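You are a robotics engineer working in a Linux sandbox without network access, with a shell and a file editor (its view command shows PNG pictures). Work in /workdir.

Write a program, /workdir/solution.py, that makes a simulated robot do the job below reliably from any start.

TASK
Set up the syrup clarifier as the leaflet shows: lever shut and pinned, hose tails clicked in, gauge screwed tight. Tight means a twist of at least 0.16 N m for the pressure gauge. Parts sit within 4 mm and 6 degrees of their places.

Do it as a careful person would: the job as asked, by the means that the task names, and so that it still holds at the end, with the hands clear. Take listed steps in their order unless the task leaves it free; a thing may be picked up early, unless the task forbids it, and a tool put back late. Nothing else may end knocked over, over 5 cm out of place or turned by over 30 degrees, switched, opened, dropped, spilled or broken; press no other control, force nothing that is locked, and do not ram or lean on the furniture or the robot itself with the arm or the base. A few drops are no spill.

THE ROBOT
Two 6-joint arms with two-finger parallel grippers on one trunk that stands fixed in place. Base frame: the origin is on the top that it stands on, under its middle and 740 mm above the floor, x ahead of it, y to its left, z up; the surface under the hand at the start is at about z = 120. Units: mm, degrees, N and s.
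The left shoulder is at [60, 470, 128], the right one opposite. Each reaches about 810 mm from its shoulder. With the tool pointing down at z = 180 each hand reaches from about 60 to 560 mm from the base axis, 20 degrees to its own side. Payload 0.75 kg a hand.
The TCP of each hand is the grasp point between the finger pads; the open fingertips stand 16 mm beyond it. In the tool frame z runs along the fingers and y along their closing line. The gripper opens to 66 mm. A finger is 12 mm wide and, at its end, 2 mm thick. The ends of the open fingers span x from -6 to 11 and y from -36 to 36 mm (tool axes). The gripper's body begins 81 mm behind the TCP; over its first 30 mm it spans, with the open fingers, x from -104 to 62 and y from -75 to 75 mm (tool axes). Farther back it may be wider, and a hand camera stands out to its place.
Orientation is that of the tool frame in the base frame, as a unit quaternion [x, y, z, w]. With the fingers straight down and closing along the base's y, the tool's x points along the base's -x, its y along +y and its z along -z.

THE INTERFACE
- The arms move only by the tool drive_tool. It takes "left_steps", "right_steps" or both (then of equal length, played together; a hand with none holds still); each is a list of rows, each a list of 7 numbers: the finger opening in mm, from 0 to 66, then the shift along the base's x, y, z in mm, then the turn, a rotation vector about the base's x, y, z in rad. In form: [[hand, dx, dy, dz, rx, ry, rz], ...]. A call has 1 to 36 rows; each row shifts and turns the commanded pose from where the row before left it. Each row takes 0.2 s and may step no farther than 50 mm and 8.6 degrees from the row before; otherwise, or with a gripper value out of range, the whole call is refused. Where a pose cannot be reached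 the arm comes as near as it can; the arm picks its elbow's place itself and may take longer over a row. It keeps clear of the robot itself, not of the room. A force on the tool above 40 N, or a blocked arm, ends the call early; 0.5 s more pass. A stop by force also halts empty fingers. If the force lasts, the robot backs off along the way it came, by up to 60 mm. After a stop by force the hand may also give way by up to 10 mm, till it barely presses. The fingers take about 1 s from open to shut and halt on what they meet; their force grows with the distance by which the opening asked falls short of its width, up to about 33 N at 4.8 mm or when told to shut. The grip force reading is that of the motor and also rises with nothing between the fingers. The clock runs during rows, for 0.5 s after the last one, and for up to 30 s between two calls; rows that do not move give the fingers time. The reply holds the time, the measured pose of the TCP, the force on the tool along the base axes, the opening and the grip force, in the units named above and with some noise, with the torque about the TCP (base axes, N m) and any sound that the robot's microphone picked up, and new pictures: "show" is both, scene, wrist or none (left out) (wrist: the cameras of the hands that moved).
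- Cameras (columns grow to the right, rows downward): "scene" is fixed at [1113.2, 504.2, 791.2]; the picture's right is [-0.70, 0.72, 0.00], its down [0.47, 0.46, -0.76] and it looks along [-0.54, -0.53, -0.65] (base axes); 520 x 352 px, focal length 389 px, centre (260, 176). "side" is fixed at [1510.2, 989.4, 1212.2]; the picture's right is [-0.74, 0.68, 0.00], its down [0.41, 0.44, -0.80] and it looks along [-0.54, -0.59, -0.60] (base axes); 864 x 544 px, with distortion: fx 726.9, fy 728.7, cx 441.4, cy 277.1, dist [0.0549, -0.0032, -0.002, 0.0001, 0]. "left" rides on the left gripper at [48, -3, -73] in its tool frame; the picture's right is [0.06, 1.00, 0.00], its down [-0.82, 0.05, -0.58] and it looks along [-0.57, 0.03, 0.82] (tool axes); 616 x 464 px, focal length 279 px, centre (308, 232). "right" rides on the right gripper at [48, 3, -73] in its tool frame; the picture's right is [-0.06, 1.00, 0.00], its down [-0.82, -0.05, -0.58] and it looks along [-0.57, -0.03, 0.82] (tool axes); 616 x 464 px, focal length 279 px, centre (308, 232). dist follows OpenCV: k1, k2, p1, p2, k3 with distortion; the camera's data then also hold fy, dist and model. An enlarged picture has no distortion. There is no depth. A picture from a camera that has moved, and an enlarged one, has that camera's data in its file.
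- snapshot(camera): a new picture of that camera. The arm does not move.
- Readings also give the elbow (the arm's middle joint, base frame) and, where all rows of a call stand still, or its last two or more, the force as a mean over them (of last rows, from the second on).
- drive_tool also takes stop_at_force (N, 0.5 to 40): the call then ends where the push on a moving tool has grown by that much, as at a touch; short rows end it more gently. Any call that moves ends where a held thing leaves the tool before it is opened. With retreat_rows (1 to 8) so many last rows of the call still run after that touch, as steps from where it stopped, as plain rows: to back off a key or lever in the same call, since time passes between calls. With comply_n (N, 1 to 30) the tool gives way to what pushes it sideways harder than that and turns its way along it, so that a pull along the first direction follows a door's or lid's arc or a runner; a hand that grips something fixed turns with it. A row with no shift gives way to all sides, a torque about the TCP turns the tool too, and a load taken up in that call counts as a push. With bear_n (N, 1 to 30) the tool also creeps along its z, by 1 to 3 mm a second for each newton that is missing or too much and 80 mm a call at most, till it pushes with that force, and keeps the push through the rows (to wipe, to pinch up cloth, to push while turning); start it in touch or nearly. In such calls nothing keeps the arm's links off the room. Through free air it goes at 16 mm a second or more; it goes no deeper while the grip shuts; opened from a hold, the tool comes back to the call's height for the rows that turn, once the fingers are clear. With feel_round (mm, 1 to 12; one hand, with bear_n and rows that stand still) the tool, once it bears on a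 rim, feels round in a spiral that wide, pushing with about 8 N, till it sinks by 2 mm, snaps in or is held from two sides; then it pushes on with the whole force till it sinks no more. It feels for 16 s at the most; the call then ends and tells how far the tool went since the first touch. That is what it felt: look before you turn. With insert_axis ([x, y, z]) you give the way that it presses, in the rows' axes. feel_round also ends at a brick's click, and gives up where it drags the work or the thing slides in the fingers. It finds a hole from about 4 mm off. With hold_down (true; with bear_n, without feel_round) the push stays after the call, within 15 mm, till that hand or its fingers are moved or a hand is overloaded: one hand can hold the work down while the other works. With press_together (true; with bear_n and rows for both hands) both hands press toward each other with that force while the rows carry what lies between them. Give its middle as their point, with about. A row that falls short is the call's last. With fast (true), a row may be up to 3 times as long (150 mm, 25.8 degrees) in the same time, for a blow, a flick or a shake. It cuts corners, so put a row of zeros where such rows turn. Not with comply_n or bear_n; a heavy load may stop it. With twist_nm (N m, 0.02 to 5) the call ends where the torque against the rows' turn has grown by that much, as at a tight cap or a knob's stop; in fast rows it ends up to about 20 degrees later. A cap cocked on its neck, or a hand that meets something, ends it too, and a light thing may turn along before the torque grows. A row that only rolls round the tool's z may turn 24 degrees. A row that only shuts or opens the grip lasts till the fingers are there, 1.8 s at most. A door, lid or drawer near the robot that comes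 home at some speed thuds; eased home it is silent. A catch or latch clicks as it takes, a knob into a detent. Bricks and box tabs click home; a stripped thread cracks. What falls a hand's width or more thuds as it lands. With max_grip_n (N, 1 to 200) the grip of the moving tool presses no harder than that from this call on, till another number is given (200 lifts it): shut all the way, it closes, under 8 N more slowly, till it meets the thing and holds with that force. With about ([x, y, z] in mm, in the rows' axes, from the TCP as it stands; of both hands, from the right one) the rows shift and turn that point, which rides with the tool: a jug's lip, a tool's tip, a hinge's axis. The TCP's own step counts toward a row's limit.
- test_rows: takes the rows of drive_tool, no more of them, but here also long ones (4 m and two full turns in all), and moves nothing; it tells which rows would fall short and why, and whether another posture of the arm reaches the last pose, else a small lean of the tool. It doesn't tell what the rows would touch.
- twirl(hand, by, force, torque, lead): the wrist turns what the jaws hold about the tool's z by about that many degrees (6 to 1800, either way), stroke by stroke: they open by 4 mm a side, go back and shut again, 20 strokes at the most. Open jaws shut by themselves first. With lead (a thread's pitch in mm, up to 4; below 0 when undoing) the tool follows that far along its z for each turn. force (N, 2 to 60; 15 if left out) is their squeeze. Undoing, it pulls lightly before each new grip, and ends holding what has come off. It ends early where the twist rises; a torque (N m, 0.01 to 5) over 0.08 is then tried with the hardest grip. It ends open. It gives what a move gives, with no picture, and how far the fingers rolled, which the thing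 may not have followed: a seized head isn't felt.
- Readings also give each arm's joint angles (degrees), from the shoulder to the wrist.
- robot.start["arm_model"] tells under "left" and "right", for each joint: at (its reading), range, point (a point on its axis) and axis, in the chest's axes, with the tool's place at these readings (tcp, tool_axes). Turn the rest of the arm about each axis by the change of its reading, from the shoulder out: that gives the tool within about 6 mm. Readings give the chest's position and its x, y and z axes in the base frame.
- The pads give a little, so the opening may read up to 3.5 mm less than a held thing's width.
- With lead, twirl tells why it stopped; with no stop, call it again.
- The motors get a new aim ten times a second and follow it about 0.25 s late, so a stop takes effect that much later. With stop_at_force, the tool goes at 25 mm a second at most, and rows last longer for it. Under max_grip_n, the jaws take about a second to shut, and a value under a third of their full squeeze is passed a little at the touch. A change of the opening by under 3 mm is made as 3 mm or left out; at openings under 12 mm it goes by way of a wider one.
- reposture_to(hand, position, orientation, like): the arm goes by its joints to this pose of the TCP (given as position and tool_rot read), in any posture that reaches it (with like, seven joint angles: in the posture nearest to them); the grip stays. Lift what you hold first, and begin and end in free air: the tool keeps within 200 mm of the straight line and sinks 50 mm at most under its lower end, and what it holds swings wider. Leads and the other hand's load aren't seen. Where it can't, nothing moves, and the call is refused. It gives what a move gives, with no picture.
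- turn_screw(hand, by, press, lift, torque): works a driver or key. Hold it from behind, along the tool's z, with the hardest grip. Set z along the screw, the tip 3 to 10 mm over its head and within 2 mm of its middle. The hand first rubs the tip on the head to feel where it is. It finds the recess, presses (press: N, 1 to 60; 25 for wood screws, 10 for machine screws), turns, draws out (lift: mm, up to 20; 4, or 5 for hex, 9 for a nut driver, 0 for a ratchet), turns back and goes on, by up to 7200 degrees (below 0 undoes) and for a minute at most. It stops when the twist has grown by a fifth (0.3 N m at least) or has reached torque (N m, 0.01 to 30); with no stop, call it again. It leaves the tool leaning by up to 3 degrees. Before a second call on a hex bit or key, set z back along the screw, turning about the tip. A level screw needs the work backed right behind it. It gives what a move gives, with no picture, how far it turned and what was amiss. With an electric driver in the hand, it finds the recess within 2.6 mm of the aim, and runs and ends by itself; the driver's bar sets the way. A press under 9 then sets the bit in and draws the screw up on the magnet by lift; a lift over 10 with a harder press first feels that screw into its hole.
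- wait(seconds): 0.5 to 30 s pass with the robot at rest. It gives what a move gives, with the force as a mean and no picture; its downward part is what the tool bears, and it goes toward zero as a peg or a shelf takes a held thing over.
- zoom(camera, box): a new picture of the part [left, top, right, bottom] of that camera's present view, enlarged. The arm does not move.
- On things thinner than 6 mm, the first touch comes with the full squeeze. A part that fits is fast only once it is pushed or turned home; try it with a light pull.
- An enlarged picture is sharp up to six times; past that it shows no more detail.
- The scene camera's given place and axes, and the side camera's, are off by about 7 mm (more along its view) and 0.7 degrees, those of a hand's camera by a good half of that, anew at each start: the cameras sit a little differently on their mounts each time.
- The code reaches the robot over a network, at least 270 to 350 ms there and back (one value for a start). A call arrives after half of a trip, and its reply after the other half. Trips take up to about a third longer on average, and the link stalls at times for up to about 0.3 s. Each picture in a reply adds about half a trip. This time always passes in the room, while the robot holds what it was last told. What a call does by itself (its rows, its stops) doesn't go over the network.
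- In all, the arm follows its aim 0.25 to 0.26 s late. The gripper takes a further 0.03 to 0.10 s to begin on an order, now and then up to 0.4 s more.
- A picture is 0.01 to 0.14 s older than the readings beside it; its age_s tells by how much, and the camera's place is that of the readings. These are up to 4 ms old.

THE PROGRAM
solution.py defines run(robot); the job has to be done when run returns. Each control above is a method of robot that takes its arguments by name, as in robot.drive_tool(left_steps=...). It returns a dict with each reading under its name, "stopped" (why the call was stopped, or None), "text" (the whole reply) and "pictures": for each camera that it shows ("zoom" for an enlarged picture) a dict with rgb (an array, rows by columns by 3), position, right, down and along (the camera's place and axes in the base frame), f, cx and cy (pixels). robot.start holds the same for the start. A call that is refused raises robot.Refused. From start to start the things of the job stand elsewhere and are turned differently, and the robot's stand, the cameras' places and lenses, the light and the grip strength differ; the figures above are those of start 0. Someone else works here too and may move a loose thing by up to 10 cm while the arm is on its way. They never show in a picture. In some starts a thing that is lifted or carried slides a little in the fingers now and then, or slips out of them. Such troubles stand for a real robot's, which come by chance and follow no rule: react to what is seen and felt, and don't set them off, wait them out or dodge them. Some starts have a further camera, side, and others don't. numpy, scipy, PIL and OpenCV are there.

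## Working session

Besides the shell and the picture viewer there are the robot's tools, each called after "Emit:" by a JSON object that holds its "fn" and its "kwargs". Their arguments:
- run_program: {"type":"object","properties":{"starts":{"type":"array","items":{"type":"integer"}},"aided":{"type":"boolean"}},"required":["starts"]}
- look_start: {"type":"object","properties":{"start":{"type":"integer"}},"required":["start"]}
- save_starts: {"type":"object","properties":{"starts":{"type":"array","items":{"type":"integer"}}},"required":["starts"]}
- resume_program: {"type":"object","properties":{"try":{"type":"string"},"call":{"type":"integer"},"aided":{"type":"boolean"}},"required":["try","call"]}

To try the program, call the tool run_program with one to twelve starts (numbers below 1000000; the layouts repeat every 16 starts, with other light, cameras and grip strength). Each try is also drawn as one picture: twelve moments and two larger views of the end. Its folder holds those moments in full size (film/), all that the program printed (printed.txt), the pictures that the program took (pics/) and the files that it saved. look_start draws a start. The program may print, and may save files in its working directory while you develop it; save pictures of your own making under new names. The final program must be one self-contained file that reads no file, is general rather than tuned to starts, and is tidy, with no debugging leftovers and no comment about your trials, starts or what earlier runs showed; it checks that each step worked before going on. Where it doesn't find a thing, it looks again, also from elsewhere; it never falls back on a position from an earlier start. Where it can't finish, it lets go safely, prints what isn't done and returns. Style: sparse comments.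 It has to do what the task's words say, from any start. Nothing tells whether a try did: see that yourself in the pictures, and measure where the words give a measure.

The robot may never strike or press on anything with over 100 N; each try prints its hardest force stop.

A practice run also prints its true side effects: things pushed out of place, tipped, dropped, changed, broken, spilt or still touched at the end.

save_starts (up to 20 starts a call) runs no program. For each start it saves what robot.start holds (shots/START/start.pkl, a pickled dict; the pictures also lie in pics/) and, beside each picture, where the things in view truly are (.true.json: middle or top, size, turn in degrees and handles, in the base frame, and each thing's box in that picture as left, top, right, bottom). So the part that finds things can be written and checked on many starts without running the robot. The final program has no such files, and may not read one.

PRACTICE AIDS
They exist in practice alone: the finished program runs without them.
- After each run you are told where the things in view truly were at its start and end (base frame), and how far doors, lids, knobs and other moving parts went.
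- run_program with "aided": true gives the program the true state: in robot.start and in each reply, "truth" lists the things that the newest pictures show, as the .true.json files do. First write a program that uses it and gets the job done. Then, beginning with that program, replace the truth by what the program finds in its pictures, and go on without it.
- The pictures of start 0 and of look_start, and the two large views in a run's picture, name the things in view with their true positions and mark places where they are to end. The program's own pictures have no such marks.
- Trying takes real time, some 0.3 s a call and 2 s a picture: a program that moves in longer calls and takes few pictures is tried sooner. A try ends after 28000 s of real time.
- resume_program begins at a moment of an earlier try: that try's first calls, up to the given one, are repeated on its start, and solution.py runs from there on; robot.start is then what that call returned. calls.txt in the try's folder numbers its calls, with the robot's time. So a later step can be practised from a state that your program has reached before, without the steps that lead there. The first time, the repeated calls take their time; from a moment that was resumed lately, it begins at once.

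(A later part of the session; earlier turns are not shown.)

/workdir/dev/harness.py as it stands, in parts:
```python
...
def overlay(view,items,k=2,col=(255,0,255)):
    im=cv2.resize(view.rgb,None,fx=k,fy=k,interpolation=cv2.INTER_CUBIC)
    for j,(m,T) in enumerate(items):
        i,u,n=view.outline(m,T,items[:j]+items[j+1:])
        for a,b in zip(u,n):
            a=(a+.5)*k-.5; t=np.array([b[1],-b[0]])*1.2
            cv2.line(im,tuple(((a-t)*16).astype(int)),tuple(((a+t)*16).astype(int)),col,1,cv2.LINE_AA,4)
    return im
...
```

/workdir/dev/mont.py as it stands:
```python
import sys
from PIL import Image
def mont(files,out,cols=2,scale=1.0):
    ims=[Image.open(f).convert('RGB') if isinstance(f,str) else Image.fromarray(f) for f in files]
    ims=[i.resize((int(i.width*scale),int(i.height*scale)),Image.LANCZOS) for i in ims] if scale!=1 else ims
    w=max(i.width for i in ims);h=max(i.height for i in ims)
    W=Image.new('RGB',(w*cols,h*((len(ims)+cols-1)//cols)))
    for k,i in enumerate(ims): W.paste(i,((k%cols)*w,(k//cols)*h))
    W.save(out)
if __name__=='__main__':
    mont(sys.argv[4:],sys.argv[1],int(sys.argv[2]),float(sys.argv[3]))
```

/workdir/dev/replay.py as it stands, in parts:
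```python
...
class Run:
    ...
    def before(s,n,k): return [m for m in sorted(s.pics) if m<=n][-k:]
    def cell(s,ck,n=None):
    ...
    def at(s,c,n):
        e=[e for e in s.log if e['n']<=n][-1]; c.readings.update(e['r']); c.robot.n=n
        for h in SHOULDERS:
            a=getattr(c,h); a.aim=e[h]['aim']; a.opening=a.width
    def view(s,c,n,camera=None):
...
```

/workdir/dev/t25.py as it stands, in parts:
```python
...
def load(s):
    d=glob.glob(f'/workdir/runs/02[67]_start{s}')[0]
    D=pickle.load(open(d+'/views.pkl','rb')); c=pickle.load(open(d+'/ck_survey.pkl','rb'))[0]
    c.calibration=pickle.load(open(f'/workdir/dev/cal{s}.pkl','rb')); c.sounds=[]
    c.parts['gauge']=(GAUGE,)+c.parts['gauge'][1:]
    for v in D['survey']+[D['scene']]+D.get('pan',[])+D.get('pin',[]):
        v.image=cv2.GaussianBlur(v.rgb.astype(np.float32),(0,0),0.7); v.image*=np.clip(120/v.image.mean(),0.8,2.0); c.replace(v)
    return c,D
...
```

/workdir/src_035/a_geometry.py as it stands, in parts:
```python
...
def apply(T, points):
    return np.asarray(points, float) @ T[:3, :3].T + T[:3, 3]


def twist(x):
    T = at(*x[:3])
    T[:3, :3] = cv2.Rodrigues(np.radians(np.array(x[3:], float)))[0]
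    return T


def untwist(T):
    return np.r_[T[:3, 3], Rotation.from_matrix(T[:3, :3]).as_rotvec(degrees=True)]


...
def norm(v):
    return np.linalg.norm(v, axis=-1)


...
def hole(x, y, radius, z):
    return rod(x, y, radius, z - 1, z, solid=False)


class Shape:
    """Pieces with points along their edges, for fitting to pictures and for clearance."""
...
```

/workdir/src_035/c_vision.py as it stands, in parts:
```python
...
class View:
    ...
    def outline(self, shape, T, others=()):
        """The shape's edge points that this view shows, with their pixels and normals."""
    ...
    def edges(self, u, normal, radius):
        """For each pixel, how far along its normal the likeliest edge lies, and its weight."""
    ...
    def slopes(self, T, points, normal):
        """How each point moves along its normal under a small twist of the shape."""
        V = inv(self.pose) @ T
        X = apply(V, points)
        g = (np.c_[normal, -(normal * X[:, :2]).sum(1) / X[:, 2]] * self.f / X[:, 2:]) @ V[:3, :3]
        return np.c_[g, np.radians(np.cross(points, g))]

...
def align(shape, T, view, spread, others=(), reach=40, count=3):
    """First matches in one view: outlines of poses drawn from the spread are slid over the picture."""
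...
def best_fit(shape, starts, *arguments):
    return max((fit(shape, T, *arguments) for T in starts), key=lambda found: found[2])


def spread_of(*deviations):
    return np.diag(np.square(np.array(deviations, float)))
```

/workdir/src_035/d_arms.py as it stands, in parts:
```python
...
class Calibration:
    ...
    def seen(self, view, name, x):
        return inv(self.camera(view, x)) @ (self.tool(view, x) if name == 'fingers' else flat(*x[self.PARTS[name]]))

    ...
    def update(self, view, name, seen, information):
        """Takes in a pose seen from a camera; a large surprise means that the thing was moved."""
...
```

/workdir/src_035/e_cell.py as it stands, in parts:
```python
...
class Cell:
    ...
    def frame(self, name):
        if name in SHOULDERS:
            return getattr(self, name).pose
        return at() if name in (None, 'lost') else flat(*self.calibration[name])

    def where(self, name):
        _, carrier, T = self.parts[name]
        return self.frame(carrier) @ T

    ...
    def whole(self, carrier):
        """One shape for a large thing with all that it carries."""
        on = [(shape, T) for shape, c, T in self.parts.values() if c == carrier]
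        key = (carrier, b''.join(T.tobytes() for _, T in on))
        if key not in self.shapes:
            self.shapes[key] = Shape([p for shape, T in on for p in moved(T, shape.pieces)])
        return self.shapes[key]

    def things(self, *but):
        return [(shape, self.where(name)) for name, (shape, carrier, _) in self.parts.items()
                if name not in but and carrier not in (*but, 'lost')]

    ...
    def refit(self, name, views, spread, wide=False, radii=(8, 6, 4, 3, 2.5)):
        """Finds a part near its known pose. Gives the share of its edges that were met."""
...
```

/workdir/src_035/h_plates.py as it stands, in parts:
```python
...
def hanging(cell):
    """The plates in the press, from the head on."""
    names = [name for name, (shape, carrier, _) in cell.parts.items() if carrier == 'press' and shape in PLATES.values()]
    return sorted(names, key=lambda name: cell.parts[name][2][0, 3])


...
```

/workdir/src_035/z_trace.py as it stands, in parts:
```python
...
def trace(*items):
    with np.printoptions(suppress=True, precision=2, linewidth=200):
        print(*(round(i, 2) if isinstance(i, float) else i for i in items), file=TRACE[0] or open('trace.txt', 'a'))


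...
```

View /workdir/pics/a.png

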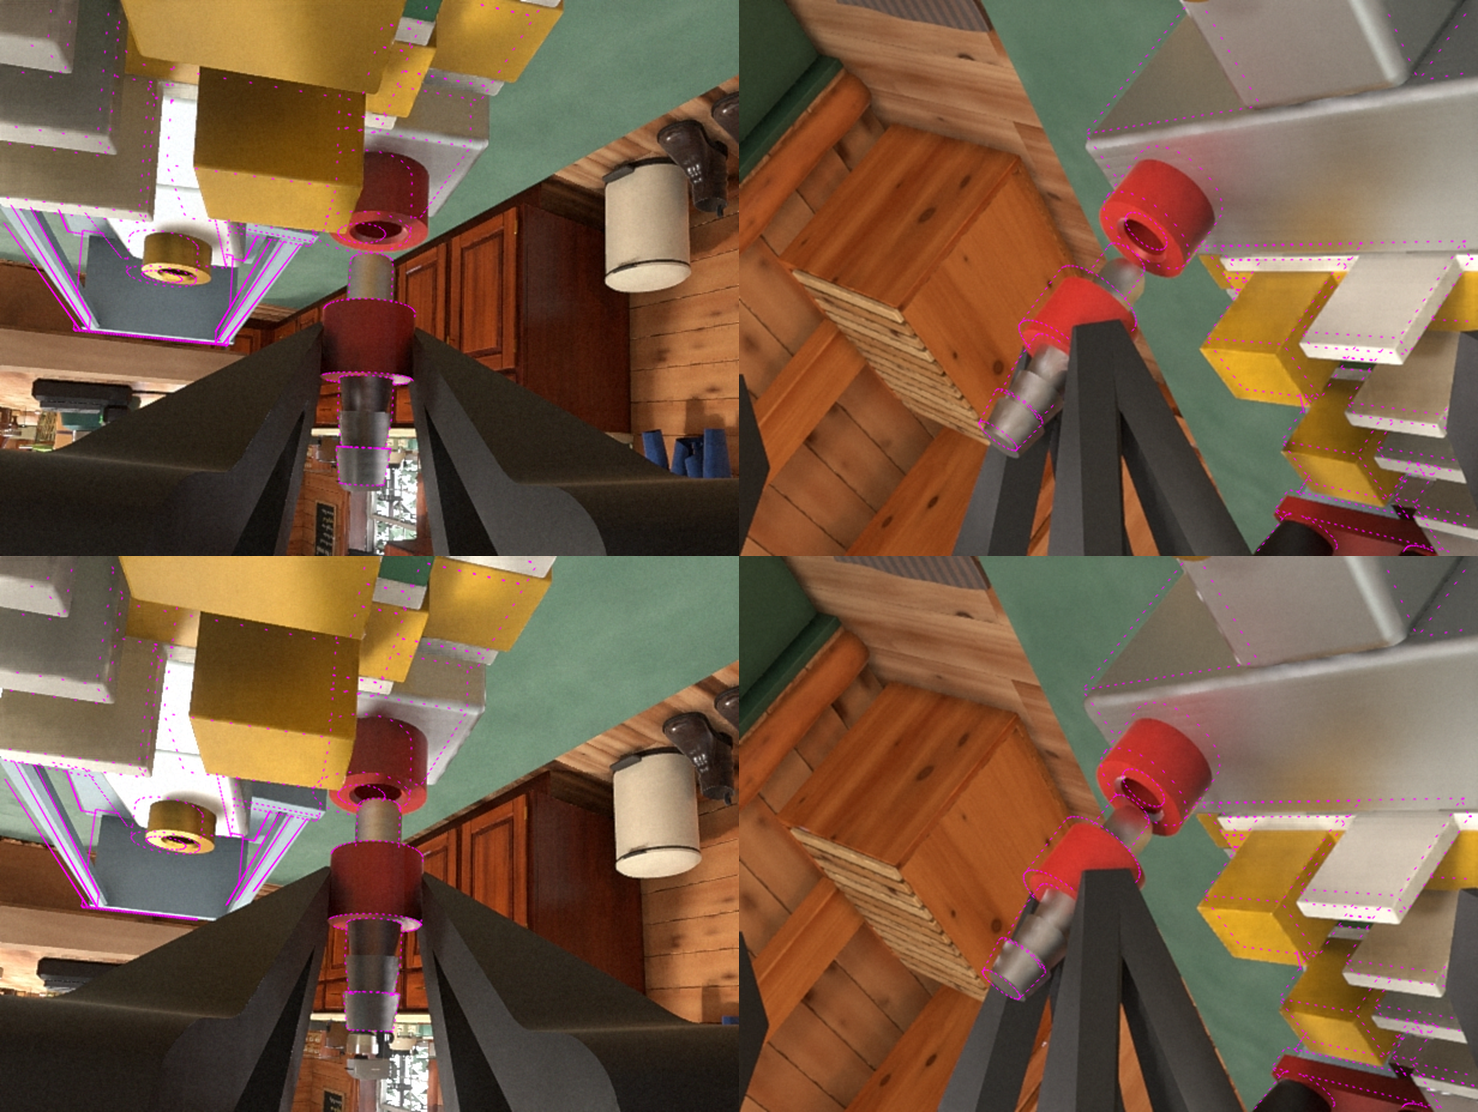

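```bash
cd /workdir/runs; ls 035_start50 | grep -v png; cat 035_start50/printed.txt | head; for s in 50 51 54; do echo == $s; grep -A2 "^hung" 035_start$s/trace.txt | grep -E "hung|refit" | cut -c1-90; done
```

```text
calls.txt
ck_0.pkl
ck_1.pkl
ck_2.pkl
ck_3.pkl
ck_4.pkl
ck_5.pkl
ck_6.pkl
film
log.pkl
pics
printed.txt
solution.py
trace.txt
While clicking the red tail in: the red does not go into its seat.
While clicking the red tail in: the rack is not to be seen.
While clicking the red tail in: the rack is not to be seen.
While clicking the red tail in: the rack is not to be seen.
While clicking the red tail in: the rack is not to be seen.
While clicking the red tail in: the rack is not to be seen.
Not done: clicking the red tail in; clicking the blue tail in; setting the gauge in; screwing the gauge tight
== 50
hung pad 3 2.5 1 3.77 [ 1.21  0.56  2.77 -0.59 -0.49 -0.04]
refit pad 3 0.83 [ 1.04  0.95 -0.06 -0.05 -0.27  0.16]
hung frame 4 27.5 1 5.98 [-1.07 -1.62  4.98 -0.47  0.23  0.22]
refit frame 4 0.97 [-1.6  -0.48  0.46  0.02  0.01 -0.03]
hung pad 2 22.5 1 3.03 [ 1.65 -0.18  2.03  0.05 -0.33  0.14]
refit pad 2 0.96 [ 0.9   0.25  0.12  0.07 -0.38  0.14]
hung ribbed 6 29.5 1 2.34 [ 0.05  0.38  1.34 -0.23 -0.07 -0.31]
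refit ribbed 6 0.96 [ 0.82  0.74 -0.07  0.07 -0.35  0.33]
hung pad 1 51.5 1 3.36 [ 0.45  0.22  2.36 -0.27 -0.07  0.44]
refit pad 1 0.93 [0.43 0.78 0.17 0.21 0.05 0.66]
hung frame 5 46.5 7 2.2 [ 0.79  1.2   7.2  -0.5  -0.53 -0.29]
refit frame 5 0.89 [ 0.7   1.37  0.01 -0.04 -0.21  0.18]
hung pad 0 56.5 1 2.52 [ 1.47 -1.07  1.52 -0.38 -0.04  0.44]
refit pad 0 0.92 [ 1.69  1.1  -0.09 -0.   -0.27  0.31]
hung end 7 75.5 1 1.43 [ 0.66  0.07  0.43 -0.29  0.26  0.03]
refit end 7 0.93 [-0.7   0.49  0.26  0.09  0.39  0.67]
== 51
hung pad 3 2.5 1 2.73 [-0.49 -0.62  1.73 -0.12  0.17 -0.32]
refit pad 3 0.85 [ 0.83 -0.59  0.25 -0.08 -0.38 -0.03]
hung frame 4 12.5 1 3.62 [ 0.17  1.24  2.62 -0.61  0.48  0.34]
refit frame 4 0.99 [ 1.24  0.4   0.22  0.14 -0.24  0.31]
hung pad 2 22.5 1 2.49 [-0.51  0.32  1.49 -0.15  0.14 -0.09]
refit pad 2 0.97 [ 1.    0.2   0.21  0.01 -0.32 -0.17]
hung ribbed 6 29.5 1 3.26 [-1.11 -0.02  2.26 -0.39 -0.23 -0.15]
refit ribbed 6 0.94 [ 0.52 -0.46  0.14  0.07 -0.55  0.12]
hung pad 1 37.5 1 2.83 [-1.29 -2.16  1.83 -0.82 -0.16  0.04]
refit pad 1 0.95 [ 1.58 -1.2  -0.01  0.08 -0.38  0.05]
hung frame 5 46.5 1 4.98 [-0.55 -1.21  3.98 -0.93 -0.23  0.25]
refit frame 5 0.94 [ 1.81 -0.72  0.14  0.12 -0.18  0.26]
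hung pad 0 56.5 1 4.06 [-0.4  -1.66  3.06 -0.66 -0.01  0.23]
refit pad 0 0.95 [ 1.2  -0.95  0.07  0.13 -0.22  0.04]
hung end 7 76.5 1 5.6 [-0.96 -1.54  4.6  -0.92  0.25  0.15]
refit end 7 0.91 [ 1.3  -1.27  0.17  0.08  0.23  0.18]
== 54
hung pad 3 2.5 1 3.51 [ 0.89 -0.9   2.51 -0.42 -0.26 -0.  ]
refit pad 3 0.84 [ 1.07 -0.1  -0.05 -0.15 -0.25  0.19]
hung frame 4 12.5 7 0.35 [ 0.65 -0.11  5.35  0.19 -0.56 -0.15]
refit frame 4 0.97 [ 0.92  0.26  0.04  0.08 -0.18  0.02]
hung pad 2 22.5 1 2.56 [ 0.64 -2.58  1.56 -0.25 -0.11 -0.15]
refit pad 2 0.98 [ 1.79 -1.29 -0.03  0.05 -0.23  0.2 ]
hung ribbed 6 29.5 1 5.61 [ 0.25 -1.24  4.61 -0.43 -0.49 -0.24]
refit ribbed 6 0.94 [ 0.98 -0.66 -0.07  0.01 -0.28  0.18]
hung pad 1 51.5 1 2.84 [ 0.63 -2.11  1.84 -0.07 -0.22 -0.34]
refit pad 1 0.96 [ 1.03 -0.2   0.1  -0.07 -0.02 -0.  ]
hung frame 5 63.5 1 6.59 [ 0.34 -0.44  5.59 -0.24 -0.11 -0.24]
refit frame 5 0.91 [ 0.08 -0.22 -0.21 -2.88 -0.07 -0.07]
hung frame 5 62.5 1 3.4 [ 0.68 -1.1   2.4  -0.27  0.13  0.07]
refit frame 5 0.94 [1.11 0.36 0.06 0.05 0.17 0.35]
hung pad 0 56.5 1 3.11 [ 0.63  0.31  2.11 -0.26  0.    0.06]
refit pad 0 0.94 [ 1.11  0.89  0.   -0.02 -0.19  0.4 ]
hung end 7 75.5 1 3.57 [-0.72 -0.23  2.57 -0.39 -0.01 -0.34]
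refit end 7 0.96 [0.53 0.3  0.2  0.04 0.28 0.13]
```

```bash
cd /workdir/dev; cat > t47.py <<'E'
from replay import *
ims=[]
for s in (48,49,50,51,53,54,55,56,57,58,59):
    r=Run(f'035_start{s}'); n0=pickle.load(open(r.d+'/ck_5.pkl','rb'))[1]
    c=r.cell(5); lib.TRACE[0]=io.StringIO(); n=r.before(n0,1)[0]; v=r.view(c,n)
    P=c.frame('press'); plates=[(c.parts[k][0],c.where(k)) for k in hanging(c)]
    U,_,sh=fit(PRESS,P,[v],spread_of(1.5,1.5,1.5,.3,.3,.3),c.things('press')[:0]+plates+[(LEVER,c.where('lever'))],(6,4,3,2.5))
    v.pose=P@inv(U)@v.pose
    out=[]
    for k in hanging(c):
        share=c.refit(k,[v],spread_of(1,3,0.3,0.1,0.1,0.3),radii=(10,8,6,4,3,2.5)); X=c.parts[k][2]
        out.append(f'{k[:2]} {X[0,3]:4.1f} {X[1,3]:4.1f} ({share:.1f})')
    print(s,f'{sh:.2f}',untwist(inv(P)@U)[:3].round(1),' | '.join(out))
    if s in(50,54): ims.append(overlay(v,c.things(),1.3))
cv2.imwrite('/workdir/pics/a.png',np.hstack(ims)[...,::-1])
E
python3 t47.py
```

```text
48 0.84 [-0.  -0.1  0.3] pa  2.3  0.8 (0.9) | fr 12.3 -0.0 (0.8) | pa 22.4  1.8 (0.8) | ri 29.4  1.8 (0.9) | pa 36.5  0.1 (0.9) | fr 46.7  1.1 (0.8) | pa 56.9  0.4 (0.9) | en 66.5  1.4 (0.7)
49 0.75 [0.  0.2 0.4] pa  2.2  1.2 (0.8) | fr 12.2 -0.9 (0.9) | pa 22.3 -0.3 (0.9) | ri 29.5  1.7 (0.9) | pa 36.4  1.3 (0.9) | fr 46.6 -1.0 (0.9) | pa 56.5 -1.1 (0.9) | en 65.7  1.1 (0.6)
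50 0.84 [ 0.1 -0.1 -0. ] pa  2.4  1.3 (0.8) | fr 12.4 -0.3 (0.9) | pa 22.5  1.9 (0.8) | ri 29.6  1.7 (0.9) | pa 36.5  0.9 (0.8) | fr 46.5  1.3 (0.8) | pa 56.7  1.4 (0.8) | en 66.3  1.4 (0.7)
51 0.83 [0.  0.1 0.7] pa  2.4  1.2 (0.8) | fr 12.4  1.1 (0.8) | pa 22.5  1.2 (0.8) | ri 29.5  1.5 (0.9) | pa 36.5  0.4 (0.8) | fr 46.8  0.9 (0.6) | pa 56.9  1.2 (0.7) | en 66.2  1.1 (0.7)
53 0.83 [ 0.1 -0.1  0.3] pa  2.5  1.2 (0.8) | fr 12.5 -1.1 (0.9) | pa 22.5  1.3 (0.9) | ri 29.6 -0.1 (1.0) | pa 36.5 -0.6 (1.0) | fr 46.6  0.9 (0.9) | pa 56.9  1.5 (0.7) | en 66.6  1.3 (0.8)
54 0.85 [ 0.1 -0.   0.2] pa  2.3 -0.3 (0.8) | fr 12.3  0.7 (0.9) | pa 22.5 -1.0 (0.8) | ri 29.6 -0.5 (0.9) | pa 36.6 -0.3 (1.0) | fr 46.5  0.5 (0.9) | pa 56.6  0.8 (0.8) | en 66.5  1.4 (0.7)
55 0.89 [ 0.  -0.   0.2] pa  2.3  1.9 (0.9) | fr 12.3  0.5 (0.8) | pa 22.4  1.4 (0.9) | ri 29.4  0.4 (0.9) | pa 36.4 -0.5 (1.0) | fr 46.4  0.4 (0.8) | pa 56.9  0.7 (0.9) | en 66.3  1.5 (0.8)
56 0.83 [0.  0.1 0.5] pa  2.2 -0.1 (0.9) | fr 12.2 -0.9 (0.8) | pa 22.3  1.7 (0.8) | ri 29.4  1.6 (0.8) | pa 36.5  0.2 (0.9) | fr 46.4  1.1 (0.8) | pa 56.4 -1.0 (0.6) | en 66.5  1.3 (0.6)
57 0.73 [-0.1  0.5  0.3] pa  2.6  0.3 (0.9) | fr 12.3 -0.9 (0.8) | pa 22.7 -0.6 (0.8) | ri 29.8  1.5 (0.9) | pa 36.8  1.1 (0.9) | fr 46.6 -1.2 (0.8) | pa 56.6 -0.9 (0.7) | en 66.1  1.4 (0.6)
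58 0.77 [-0.  -0.3 -0.3] pa  2.6  1.4 (0.9) | fr 12.5  0.4 (0.9) | pa 22.6  1.6 (0.8) | ri 29.6  1.7 (0.9) | pa 36.7  1.7 (0.9) | fr 46.6  1.3 (0.9) | pa 56.6  0.6 (0.7) | en 66.3  1.4 (0.6)
59 0.80 [ 0.  -0.  -0.2] pa  2.4 -0.7 (0.8) | fr 12.4 -0.2 (0.9) | pa 22.4 -1.3 (0.9) | ri 29.5 -0.3 (1.0) | pa 36.6 -0.7 (0.9) | fr 46.6 -1.5 (0.9) | pa 56.8  0.7 (0.6) | en 66.7  1.0 (0.7)
```

```bash
cd /workdir/dev; cat > t48.py <<'E'
from replay import *
import re
for s in (50,51,53,54,55,56,57,58,59):
    r=Run(f'035_start{s}'); txt=open(r.d+'/trace.txt').read(); lib.TRACE[0]=io.StringIO()
    done={int(m[0]):int(m[1]) for m in re.findall(r'CHECKPOINT (\d+) call (\d+)',txt)}
    for name in ('pin','red','blue','gauge'):
        ns=sorted(int(re.findall(name+r'(\d+)left',f)[0]) for f in glob.glob(r.d+f'/{name}[0-9]*left.png'))
        if not ns: continue
        n=ns[min(2,len(ns)-1)]; c=r.cell(max(k for k,v in done.items() if v<n)); P=c.frame('press'); shape=c.whole('press')
        mouth={'pin':(*PIN_HOLE,139),'red':(*SOCKETS['red'],142),'blue':(*SOCKETS['blue'],142),'gauge':(*PORT,139.7)}[name]
        o=[]
        for m in r.before(n,2):
            v=r.view(c,m); sp=spread_of(4,4,4,1,1,1); t=time.time()
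            U,_,sh=best_fit(shape,[P]+align(shape,P,v,sp,(),50),[v],sp,(),(12,8,6,4,3,2.5))
            U,_,sh=fit(shape,U,[v],sp,(),(8,6,4,3,2.5))
            o.append(f'{v.camera} {sh:.2f} {(apply(inv(P)@U,mouth)-mouth).round(1)} {untwist(inv(P)@U)[3:].round(1)}')
        print(s,name,n,*o,sep=' | ',flush=True)
E
python3 t48.py
```

```text
50 | pin | 608 | left 0.55 [ 1.7 -0.  -0.1] [ 0.  -0.1  0. ] | right 0.51 [ 1.7  1.5 -3.1] [-0.5  0.5 -1.5]
50 | red | 681 | left 0.54 [ 3.7 -2.9  0.6] [-0.2 -0.2  1.6] | right 0.54 [0.4 1.5 0.4] [0.2 0.6 0.3]
51 | pin | 596 | left 0.46 [ 2.9 -3.4  2.7] [ 0.7 -1.2 -1.4] | right 0.56 [-0.5 -2.1 -2.7] [-0.6  0.4 -0.8]
51 | red | 695 | left 0.22 [ 2.5 -4.   0.1] [-0.4 -1.2  3.3] | right 0.11 [ 3.5  2.9 16.2] [-2.  -0.8  0.6]
51 | blue | 757 | left 0.58 [2.1 1.7 1.3] [-0.6 -0.   0.2] | right 0.47 [ 0.1 -0.7 -0.4] [-0.2  0.  -0.1]
51 | gauge | 806 | left 0.79 [2.7 2.7 0.1] [-0.3  0.3 -0.3] | right 0.51 [-0.3  0.5 -0.7] [ 0.  -0.5 -0.3]
53 | pin | 537 | left 0.47 [1.3 0.2 0.5] [-0.2  0.1 -0.2] | right 0.62 [-0.9  0.3  0.3] [-0.1 -0.3 -0.1]
53 | red | 599 | left 0.48 [3.7 1.9 1.3] [-0.4  0.3  1.5] | right 0.45 [-0.5  2.1  2.1] [-0.3 -0.1 -0.1]
53 | blue | 821 | left 0.51 [1.8 0.4 1. ] [-0.3  0.1 -0.5] | right 0.45 [-2.1  2.9  1.8] [-0.4 -0.3  0. ]
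53 | gauge | 869 | left 0.64 [3.3 1.2 0.7] [ 0.5  0.1 -0. ] | right 0.50 [-0.   0.7  0.4] [ 0.2 -0.1  0.2]
54 | pin | 583 | left 0.57 [ 1.2 -0.3  0.4] [-0.   0.1  0.1] | right 0.57 [-0.8  1.8 -3.4] [-0.4  0.6 -0.3]
54 | red | 668 | left 0.49 [ 3.7 -1.8 -0.1] [ 0.3 -0.6  0.7] | right 0.56 [1.7 2.5 1.4] [0.4 0.4 0.1]
54 | blue | 733 | left 0.54 [ 1.1 -2.6  1. ] [ 0.  -0.2 -0.1] | right 0.46 [-1.4  0.4 -1.9] [-0.1  0.2 -0.3]
54 | gauge | 938 | left 0.34 [ 2.5 -2.4 -1.7] [ 0.7 -0.2 -0.2] | right 0.53 [ 1.  -0.6 -1. ] [-0.1 -0.2 -0.2]
55 | pin | 1147 | left 0.64 [ 1.9 -1.  -0.1] [ 0.1  0.4 -0.3] | right 0.55 [-1.3  0.8 -0.1] [ 0.  -0.  -0.1]
55 | red | 1205 | left 0.57 [3.8 0.  0.3] [ 0.1 -0.5  0.8] | right 0.48 [-0.9  2.4  1.3] [ 0.3 -0.1  0.3]
55 | blue | 1264 | left 0.52 [ 2.9 -0.8  1.5] [ 0.2 -0.  -0.3] | right 0.56 [-0.5 -0.7 -0.7] [-0.2 -0.1  0.1]
55 | gauge | 1320 | left 0.74 [ 3.8 -0.6  0.5] [ 0.2  0.4 -0.2] | right 0.54 [-0.6  1.3  0.3] [-0.3 -0.4  0.3]
56 | pin | 586 | left 0.59 [0.8 0.4 1.3] [ 0.6 -0.5 -0.3] | right 0.50 [ 1.4 -2.  -0.9] [-0.  -0.1 -0.2]
56 | red | 649 | left 0.53 [1.6 0.2 1. ] [ 0.  -0.4 -0.5] | right 0.56 [ 0.4 -0.1  1. ] [ 0.2 -0.2  0.2]
56 | blue | 735 | left 0.52 [ 2.  -0.5  2.6] [ 0.6 -0.2 -0.5] | right 0.45 [-0.2 -0.4 -0.6] [-0.5 -0.2 -0.1]
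56 | gauge | 797 | left 0.74 [1.9 0.5 1. ] [ 0.   0.5 -0. ] | right 0.53 [-0.3  0.2  0.5] [ 0.3 -0.1 -0. ]
57 | pin | 576 | left 0.58 [ 1.8 -0.1  0.4] [ 0.3 -0.7 -0.1] | right 0.49 [ 1.3 -2.1 -1.4] [ 0.5  0.7 -0.2]
57 | red | 628 | left 0.58 [ 1.3 -0.2 -1.1] [ 0.2 -0.3 -0.2] | right 0.56 [ 1.8 -1.4 -1.1] [0.6 0.1 0.4]
57 | blue | 694 | left 0.57 [ 2.3  0.3 -0.7] [-0.1 -0.1  0.1] | right 0.52 [ 0.6  1.2 -0. ] [-0.4 -0.1 -0.3]
57 | gauge | 762 | left 0.87 [ 0.8  1.5 -2. ] [-0.4  0.  -0.6] | right 0.57 [-2.1  1.  -0.8] [ 0.1 -0.2  0.1]
58 | pin | 579 | left 0.64 [3.8 1.3 1. ] [ 0.  -0.4  0.3] | right 0.66 [ 0.2 -1.  -0.7] [-0.3  0.  -0.1]
58 | red | 675 | left 0.54 [ 2.8  3.2 -0.4] [ 0.  -0.6  0.1] | right 0.58 [-0.8  3.2  2.2] [-0.   0.2  0.2]
58 | blue | 806 | left 0.56 [ 2.1  2.7 -1. ] [-0.4 -0.2  0.1] | right 0.46 [-0.5 -0.1 -0.4] [-0.3  0.   0.2]
58 | gauge | 929 | left 0.68 [ 1.1  3.8 -1.5] [-1.  -0.4  0.4] | right 0.53 [-0.7  1.3  0.9] [ 0.  -0.1  0.5]
59 | pin | 550 | left 0.64 [0.7 0.7 0.8] [-0.  -0.3  0.2] | right 0.48 [ 0.7 -1.6 -2. ] [ 0.4  0.8 -0.2]
59 | red | 610 | left 0.55 [ 1.6  1.3 -0.2] [ 0.1 -0.5 -0. ] | right 0.49 [ 0.9 -0.6  0.2] [-0.   0.6  0. ]
59 | blue | 696 | left 0.54 [2.9 0.4 0.2] [-0.1  0.1 -0. ] | right 0.54 [-0.2 -0.2 -0.7] [ 0.1  0.4 -0.2]
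59 | gauge | 743 | left 1.00 [-0.4  1.6 -2.9] [-0.1 -0.3 -0.1] | right 0.62 [0.4 1.3 0. ] [ 0.2 -0.   0. ]
```

```bash
cd /workdir/dev; ls ../runs/035_start55/gauge*left.png ../runs/035_start57/gauge*left.png | xargs -n1 basename | tr '\n' ' '; cd ../runs; python3 ../dev/mont.py /workdir/pics/a.png 2 1.2 035_start55/gauge1320left.png 035_start55/gauge1320right.png 035_start57/gauge762left.png 035_start57/gauge762right.png
```

```text
gauge1308left.png gauge1314left.png gauge1320left.png gauge1326left.png gauge1331left.png gauge1343left.png gauge750left.png gauge756left.png gauge762left.png gauge768left.png gauge774left.png gauge785left.png gauge791left.png gauge796left.png gauge802left.png gauge806left.png gauge812left.png gauge824left.png 
```

View /workdir/pics/a.png

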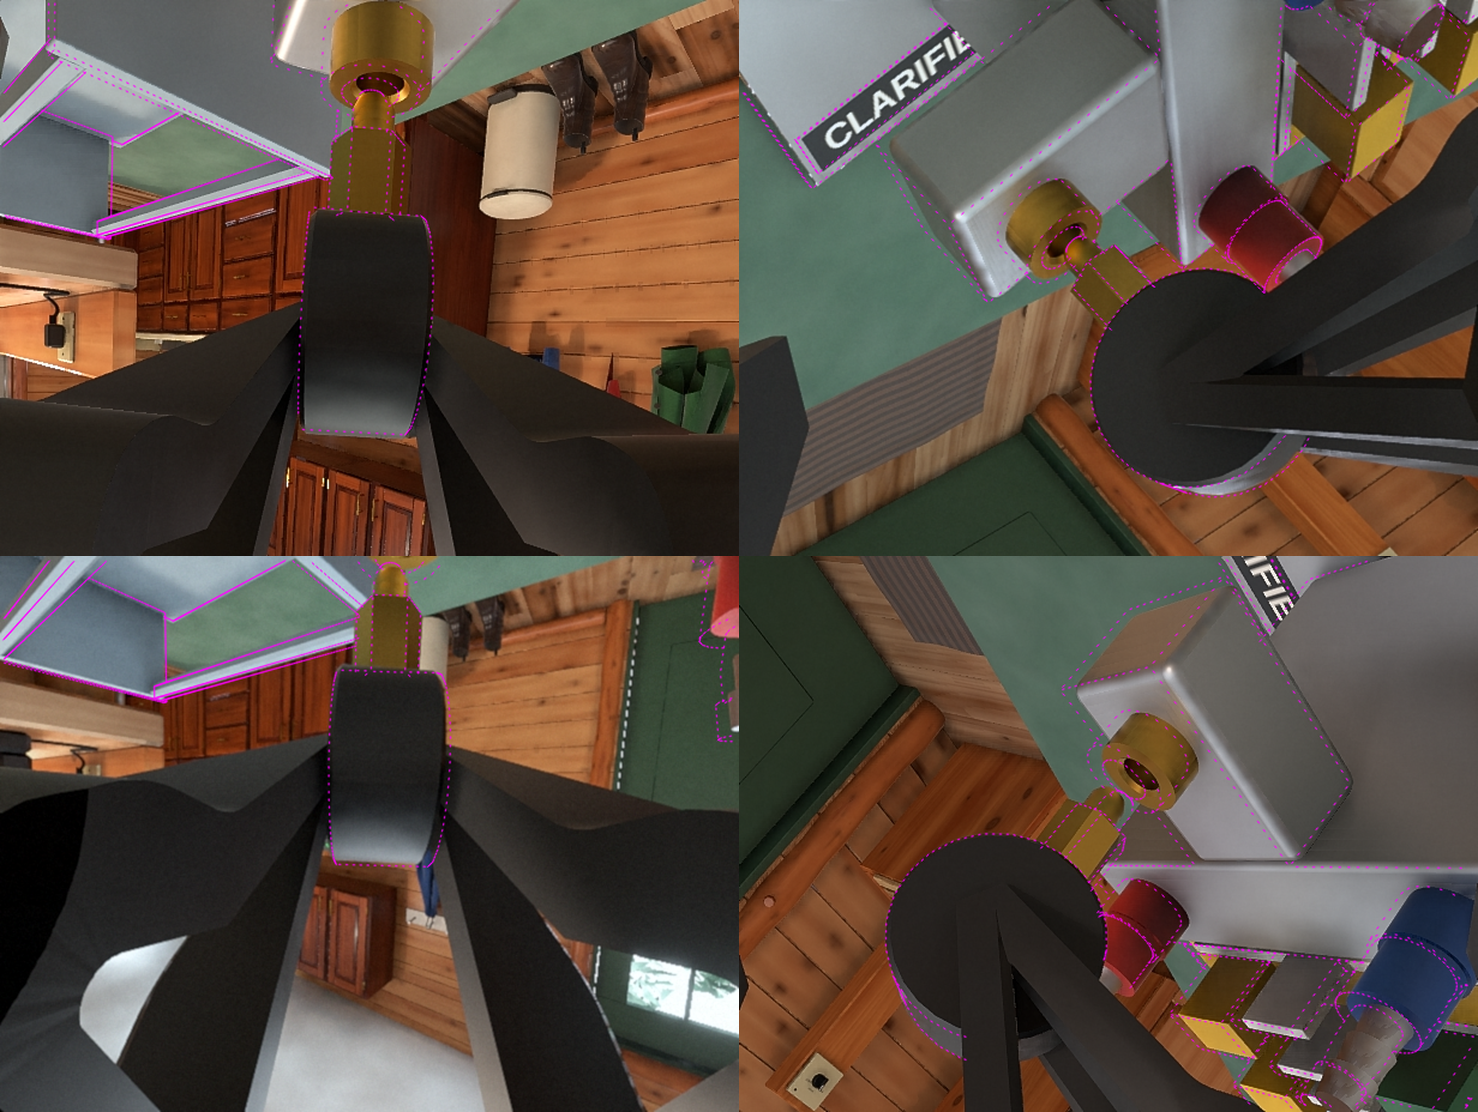

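```bash
cd /workdir/dev; cat > t49.py <<'E'
from replay import *
import re
# dataset of sightings
out=[]
for s in (50,51,53,54,55,56,57,58,59):
    r=Run(f'035_start{s}'); txt=open(r.d+'/trace.txt').read(); lib.TRACE[0]=io.StringIO()
    done={int(m[0]):int(m[1]) for m in re.findall(r'CHECKPOINT (\d+) call (\d+)',txt)}
    for name in ('pin','red','blue','gauge'):
        ns=sorted(int(re.findall(name+r'(\d+)left',f)[0]) for f in glob.glob(r.d+f'/{name}[0-9]*left.png'))
        for n in ns:
            out.append((s,name,n,max(k for k,v in done.items() if v<n)))
pickle.dump(out,open('/tmp/sightings.pkl','wb')); print(len(out))
E
python3 t49.py; sed -n 1,60p ba.py; sed -n 1,40p models0.py
```

```text
312
from geo import *
def bundle(build,d,free,views,rs=(8,6,5,4,3,3,2,2),prior=3.0,step=2.5):
    """views: list of dict(p,T,mask); T refined in place"""
    d=dict(d); d0=dict(d)
    for r in rs:
        m=Model(build(d),step); D=[]
        for k in free:
            D.append((Model(build({**d,k:d[k]+.01}),step,like=m).pts-m.pts)/.01)
        D=np.array(D); Js=[];ds=[];ws=[];K=len(free);N=K+6*len(views)
        for vi,v in enumerate(views):
            p,T=v['p'],v['T']; i,u,n=samples(p,m,T,v.get('mask')); X=app(T,m.pts[i])
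            sc=max(1,np.sqrt(p['f']/np.median(X[:,2])/1.5))
            dd,w=edges(p,u,n,int(round(r*sc))); g=jac(p,X,n); J=np.zeros((len(i),N)); c=T[:3,3]
            J[:,:K]=np.einsum('kij,ij->ik',D[:,i],g@T[:3,:3]); J[:,K+6*vi:K+6*vi+6]=np.c_[g,np.cross(X-c,g)]
            Js.append(J/sc);ds.append(dd/sc);ws.append(w)
        J=np.concatenate(Js);dd=np.concatenate(ds);w=np.concatenate(ws);x=np.zeros(N)
        P=np.r_[np.full(K,1/prior**2),np.tile([1e-2]*3+[100]*3,len(views))]
        for _ in range(6):
            W=w/(1+((dd-J@x)/(r*.3))**2)**2
            H=J.T@(J*W[:,None])+np.diag(P*r); x=np.linalg.solve(H,J.T@(W*dd))
        for k,e in zip(free,x): d[k]+=e
        for vi,v in enumerate(views):
            c=v['T'][:3,3]; v['T']=pose(c)@twist(x[K+6*vi:K+6*vi+6])@pose(-c)@v['T']
        print('r',r,'inl',np.mean((np.abs(dd-J@x)<1)&(w>0)).round(3),end='; ')
    s=np.sqrt(np.diag(np.linalg.inv(H)))
    print(); print(', '.join('%s=%.1f%s'%(k,d[k],'?' if s[i]>.4 else '') for i,k in enumerate(free)))
    return d
from geo import *
PRESS=dict(bz=5,bx0=-95,by0=-100,hx0=-32,hy=68,hz=129.5,sx=-16,sy=50,sr=10.5,sh=5.1,sz=142,px=-70,pr=9,ph=4.6,pz=139,qx=-88,qy=17,qz0=105,qz1=129,
 wx0=135,wx1=143,wy=68,wz=117,ry0=54,ry1=62,rz0=97,rz1=107,kx=94.5,ky0=-50,ky1=14,kz0=118,kz1=128,cx=105,hole=36,hr=3.7,
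 lz0=131,lz1=139,lw=9,l0=-9,l1=89,la=30,nx=80,nr=11,nr0=9,nz=172,nzm=167,postr=5,camr=22,cama=-8,cz0=67.5,cz1=91.5,
 gx0=73.5,gx1=81,gy0=-50,gyb=56,gyb1=61,gz=9,gt=16,lx0=-90,lx1=-5,ly0=-95.5,ly1=-78,nr1=7)
def press(d):
    globals().update(d)
    L=pose((cx,0,0),Rz(la))
    return [box(bx0,bx0+238,by0,by0+175,0,bz),box(hx0,0,-hy,hy,bz,hz),
      cyl(sx,-sy,sr,hz,sz,'red'),cyl(sx,sy,sr,hz,sz,'blue'),cyl(sx,-sy,sh,hz,sz,'red',solid=False),cyl(sx,sy,sh,hz,sz,'blue',solid=False),
      box(qx,hx0,-qy,qy,qz0,qz1),cyl(px,0,pr,qz1,pz,'brass'),cyl(px,0,ph,qz1,pz,'brass',solid=False),
      box(wx0,wx1,-wy,wy,bz,wz),box(0,wx0,ry0,ry1,rz0,rz1),box(0,wx0,-ry1,-ry0,rz0,rz1),
      box(kx,wx1,ky0,ky1,kz0,kz1),cyl(cx,-hole,hr,kz0,kz1,solid=False),
      box(l0,l1,-lw,lw,lz0,lz1,'red',L),cyl(hole,0,hr,lz0,lz1,'red',L,solid=False),cyl(nx,0,nr0,lz1,nzm,'black',L,r1=nr),cyl(nx,0,nr,nzm,nz,'black',L,r1=nr1),
      cyl(cx,0,postr,bz,cz0),cyl(cx,0,postr*.8,cz1,kz0),cyl(0,cama,camr,cz0,cz1,'brass',L),
      prism([(gx1,gy0),(gx1,gyb),(gx0,gyb),(gx0,gy0+gt),(gx1-1,gy0)],bz,gz),box(0,gx1,gyb,gyb1,bz,gz),box(lx0,lx1,ly0,ly1,bz,bz+.45)]
RACK=dict(bx=152,by=79,bz=6,wx0=139,wx1=146,wy=65,wz=112,ry0=54,ry1=62,rz0=95,rz1=103,pitch=33.6,x0=117.5,
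  ez0=103,ez1=113,pw=50,pz=121,tw=12,tz=141,toff=34,foot=19,ch=10,t0=2,t1=8,t2=5,t3=7,ey=70,ew=12,hw=38,hz1=107)
def plate(t,off,tag,T,w=None):
    T=T@ALONG_X; w=tw if w is None else w
    return [prism([(-pw+ch,foot),(pw-ch,foot),(pw,foot+ch),(pw,pz),(-pw,pz),(-pw,foot+ch)],-t,t,tag,T),box(-ey,ey,ez0,ez1,-t,t,tag,T),box(off-w,off+w,pz,tz,-t,t,tag,T)]
def rack(d):
    globals().update(d)
    P=[box(-bx,bx,-by,by,0,bz),box(wx0,wx1,-wy,wy,bz,wz),box(-wx1,-wx0,-wy,wy,bz,wz),box(-wx0,wx0,ry0,ry1,rz0,rz1),box(-wx0,wx0,-ry1,-ry0,rz0,rz1)]
    for i,(t,off,tag) in enumerate([(t0,0,'white')]*4+[(t1,-toff,'yellow')]*2+[(t2,toff,'green'),(t3,0,'grey')]):
        P+=plate(t,off,tag,pose((x0-pitch*i,0,0)))
    return P
TRAY=dict(bx0=-140,bx1=40,by=112,bz=11,kx=20,ky=100,kz=41,hy=-80,hr=3.5,ry=-35,ly=15,gy=75,cr=9.5,cz=55,nr=5,nr1=5.8,nz=65,nr2=4.7,tz=76,gr=21,gz=75,gt0=-10,gt1=10,sr=7)
def tray(d):
    globals().update(d)
    P=[box(bx0,bx1,-by,by,0,bz),box(-kx,kx,-ky,ky,bz,kz),cyl(0,hy,hr,bz,kz,solid=False)]
    for y,tag in ((ry,'red'),(ly,'blue')):
        P+=[cyl(0,y,cr,kz,cz,tag),cyl(0,y,nr,cz,nz,r1=nr1),cyl(0,y,nr1,nz,tz,r1=nr2)]
    G=pose((0,gy,gz),Rx(90))
    return P+[cyl(0,0,gr,gt0,gt1,'black',G)]
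```

```bash
cd /workdir/dev; cat > ba2.py <<'E'
from replay import *
from scipy.spatial import cKDTree
def bundle(build,d,free,items,rs=(8,6,5,4,3,3,2.5),prior=2.0,step=1.5,spread=(2,2,2,.5,.5,.5)):
    """items: dicts(view,T,others)"""
    d=dict(d)
    for r in rs:
        m=Shape(build(d),step); D=[]
        for k in free:
            m2=Shape(build({**d,k:d[k]+.01}),step); dist,j=cKDTree(np.c_[m2.points,m2.along*.2,m2.face1*.2]).query(np.c_[m.points,m.along*.2,m.face1*.2])
            D.append(np.where(dist[:,None]<.05,(m2.points[j]-m.points)/.01,0))
        D=np.array(D); K=len(free); blocks=[]
        for it in items:
            v,T=it['view'],it['T']; i,u,n=v.outline(m,T,it['others'])
            if len(i)<12: blocks.append(None); continue
            dd,w=v.edges(u,n,r); J=v.slopes(T,m.points[i],n)
            w=w*np.clip((norm(J[:,:3])/2),0.1,1)
            blocks.append([np.einsum('kij,ij->ik',D[:,i],J[:,:3]),J,dd,w,np.zeros(6)])
        x=np.zeros(K); Pv=np.linalg.inv(spread_of(*spread))*r
        for _ in range(6):
            H=np.eye(K)*r/prior**2; g=np.zeros(K); keep=[]
            for b in blocks:
                if b is None: continue
                A,J,dd,w,y=b; W=w/(1+((dd-A@x-J@y)/(r*.3))**2)**2
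                C=np.linalg.inv(J.T@(J*W[:,None])+Pv); B=A.T@(J*W[:,None]); h=J.T@(W*dd)
                H+=A.T@(A*W[:,None])-B@C@B.T; g+=A.T@(W*dd)-B@C@h; keep.append((b,C,B,h))
            x=np.linalg.solve(H,g)
            for b,C,B,h in keep: b[4]=C@(h-B.T@x)
        for k,e in zip(free,x): d[k]+=e
        for it,b in zip(items,blocks):
            if b: it['T']=it['T']@twist(b[4]); it['share']=np.mean((np.abs(b[2]-b[0]@x-b[1]@b[4])<1)&(b[3]>0))
        print('r',r,'inl',np.mean([it.get('share',0) for it in items]).round(3),end='; ',flush=True)
    s=np.sqrt(np.diag(np.linalg.inv(H))); print(); print(', '.join('%s=%.1f%s'%(k,d[k],'?' if s[i]>.25 else '') for i,k in enumerate(free)))
    return d
E
cat > t50.py <<'E'
from ba2 import *
S=pickle.load(open('/tmp/sightings.pkl','rb')); items=[]; seen={}
lib.TRACE[0]=io.StringIO()
for s,name,n,ck in S:
    seen[s,name]=seen.get((s,name),0)+1
    if seen[s,name]!=1 or (s==51 and name!='pin'): continue
    r=Run(f'035_start{s}'); c=r.cell(ck); P=c.frame('press'); shape=c.whole('press')
    for m in r.before(n,2):
        v=r.view(c,m); sp=spread_of(3,3,3,.6,.6,.6)
        U,_,sh=best_fit(shape,[P]+align(shape,P,v,sp,(),40),[v],sp,(),(12,8,6,4,3,2.5))
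        others=[(sp_,U@T) for k,(sp_,ca,T) in c.parts.items() if ca=='press' and k!='press']
        mouth={'pin':(*PIN_HOLE,139),'red':(*SOCKETS['red'],142),'blue':(*SOCKETS['blue'],142),'gauge':(*PORT,139.7)}[name]
        sh_=c.parts[name][0]; others.append((sh_,U@at(*mouth)@at(z=9-sh_.low[2])))
        v.rgb=None; items.append(dict(view=v,T=U,others=others,name=name,s=s,n=m))
pickle.dump(items,open('/tmp/pressitems.pkl','wb')); print(len(items))
E
time python3 t50.py; cat > t51.py <<'E'
from ba2 import *
items=pickle.load(open('/tmp/pressitems.pkl','rb'))
d=dict(bx0=-95,bx1=143,by0=-100,by1=75,bz=5.2,hx0=-32,hx1=0,hy=68,hz=129.4,qx=-86,qy=16.5,qz0=103.5,qz1=129.4,sx=-16.4,sy=50.3,sr=10.5,sz=142,sh=5.1,px=-68.5,pr=9.5,pz=139.7,ph=5.5,
 wx0=134.8,wx1=142.3,wy=68,wz=117.2,kx=94.3,kx1=142.3,ky0=-50.2,ky1=14,kz0=118.3,kz1=127.8,ry0=54.3,ry1=61.7,rz0=94.5,rz1=107,lx0=-90.4,lx1=-5.2,ly0=-95.4,ly1=-77.7)
def build(d):
    globals().update(d)
    return [box(bx0,bx1,by0,by1,0,bz),box(hx0,hx1,-hy,hy,bz,hz),box(qx,hx0,-qy,qy,qz0,qz1),*(rod(sx,y,sr,hz,sz) for y in(-sy,sy)),*(hole(sx,y,sh,sz) for y in(-sy,sy)),
     rod(px,0,pr,qz1,pz),hole(px,0,ph,pz),box(wx0,wx1,-wy,wy,bz,wz),box(kx,kx1,ky0,ky1,kz0,kz1),box(hx1,wx0,ry0,ry1,rz0,rz1),box(hx1,wx0,-ry1,-ry0,rz0,rz1),box(lx0,lx1,ly0,ly1,bz,bz+.45)]
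d=bundle(build,d,[k for k in d if k not in('hx1','bz')],items)
pickle.dump(items,open('/tmp/pressitems2.pkl','wb'))
E
time python3 t51.py
```

```text
62
r 8 inl 0.647; r 6 inl 0.717; r 5 inl 0.749; r 4 inl 0.767; r 3 inl 0.769; r 3 inl 0.77; r 2.5 inl 0.769; 
bx0=-94.9, bx1=143.3, by0=-99.8, by1=73.0, hx0=-33.1, hy=67.2, hz=129.7, qx=-86.5, qy=15.7, qz0=103.2, qz1=129.9, sx=-17.0, sy=50.4, sr=10.5, sz=141.8, sh=6.1, px=-69.3, pr=9.6, pz=138.9, ph=5.6, wx0=133.9, wx1=141.8, wy=68.0, wz=117.0, kx=93.9, kx1=141.6, ky0=-50.2, ky1=13.9, kz0=117.5, kz1=127.3, ry0=54.3, ry1=61.6, rz0=94.3, rz1=106.3, lx0=-90.9, lx1=-5.2?, ly0=-95.2, ly1=-77.5
real	0m56.536s
user	1m49.690s
sys	0m1.404s

real	0m10.161s
user	0m19.455s
sys	0m0.368s
```

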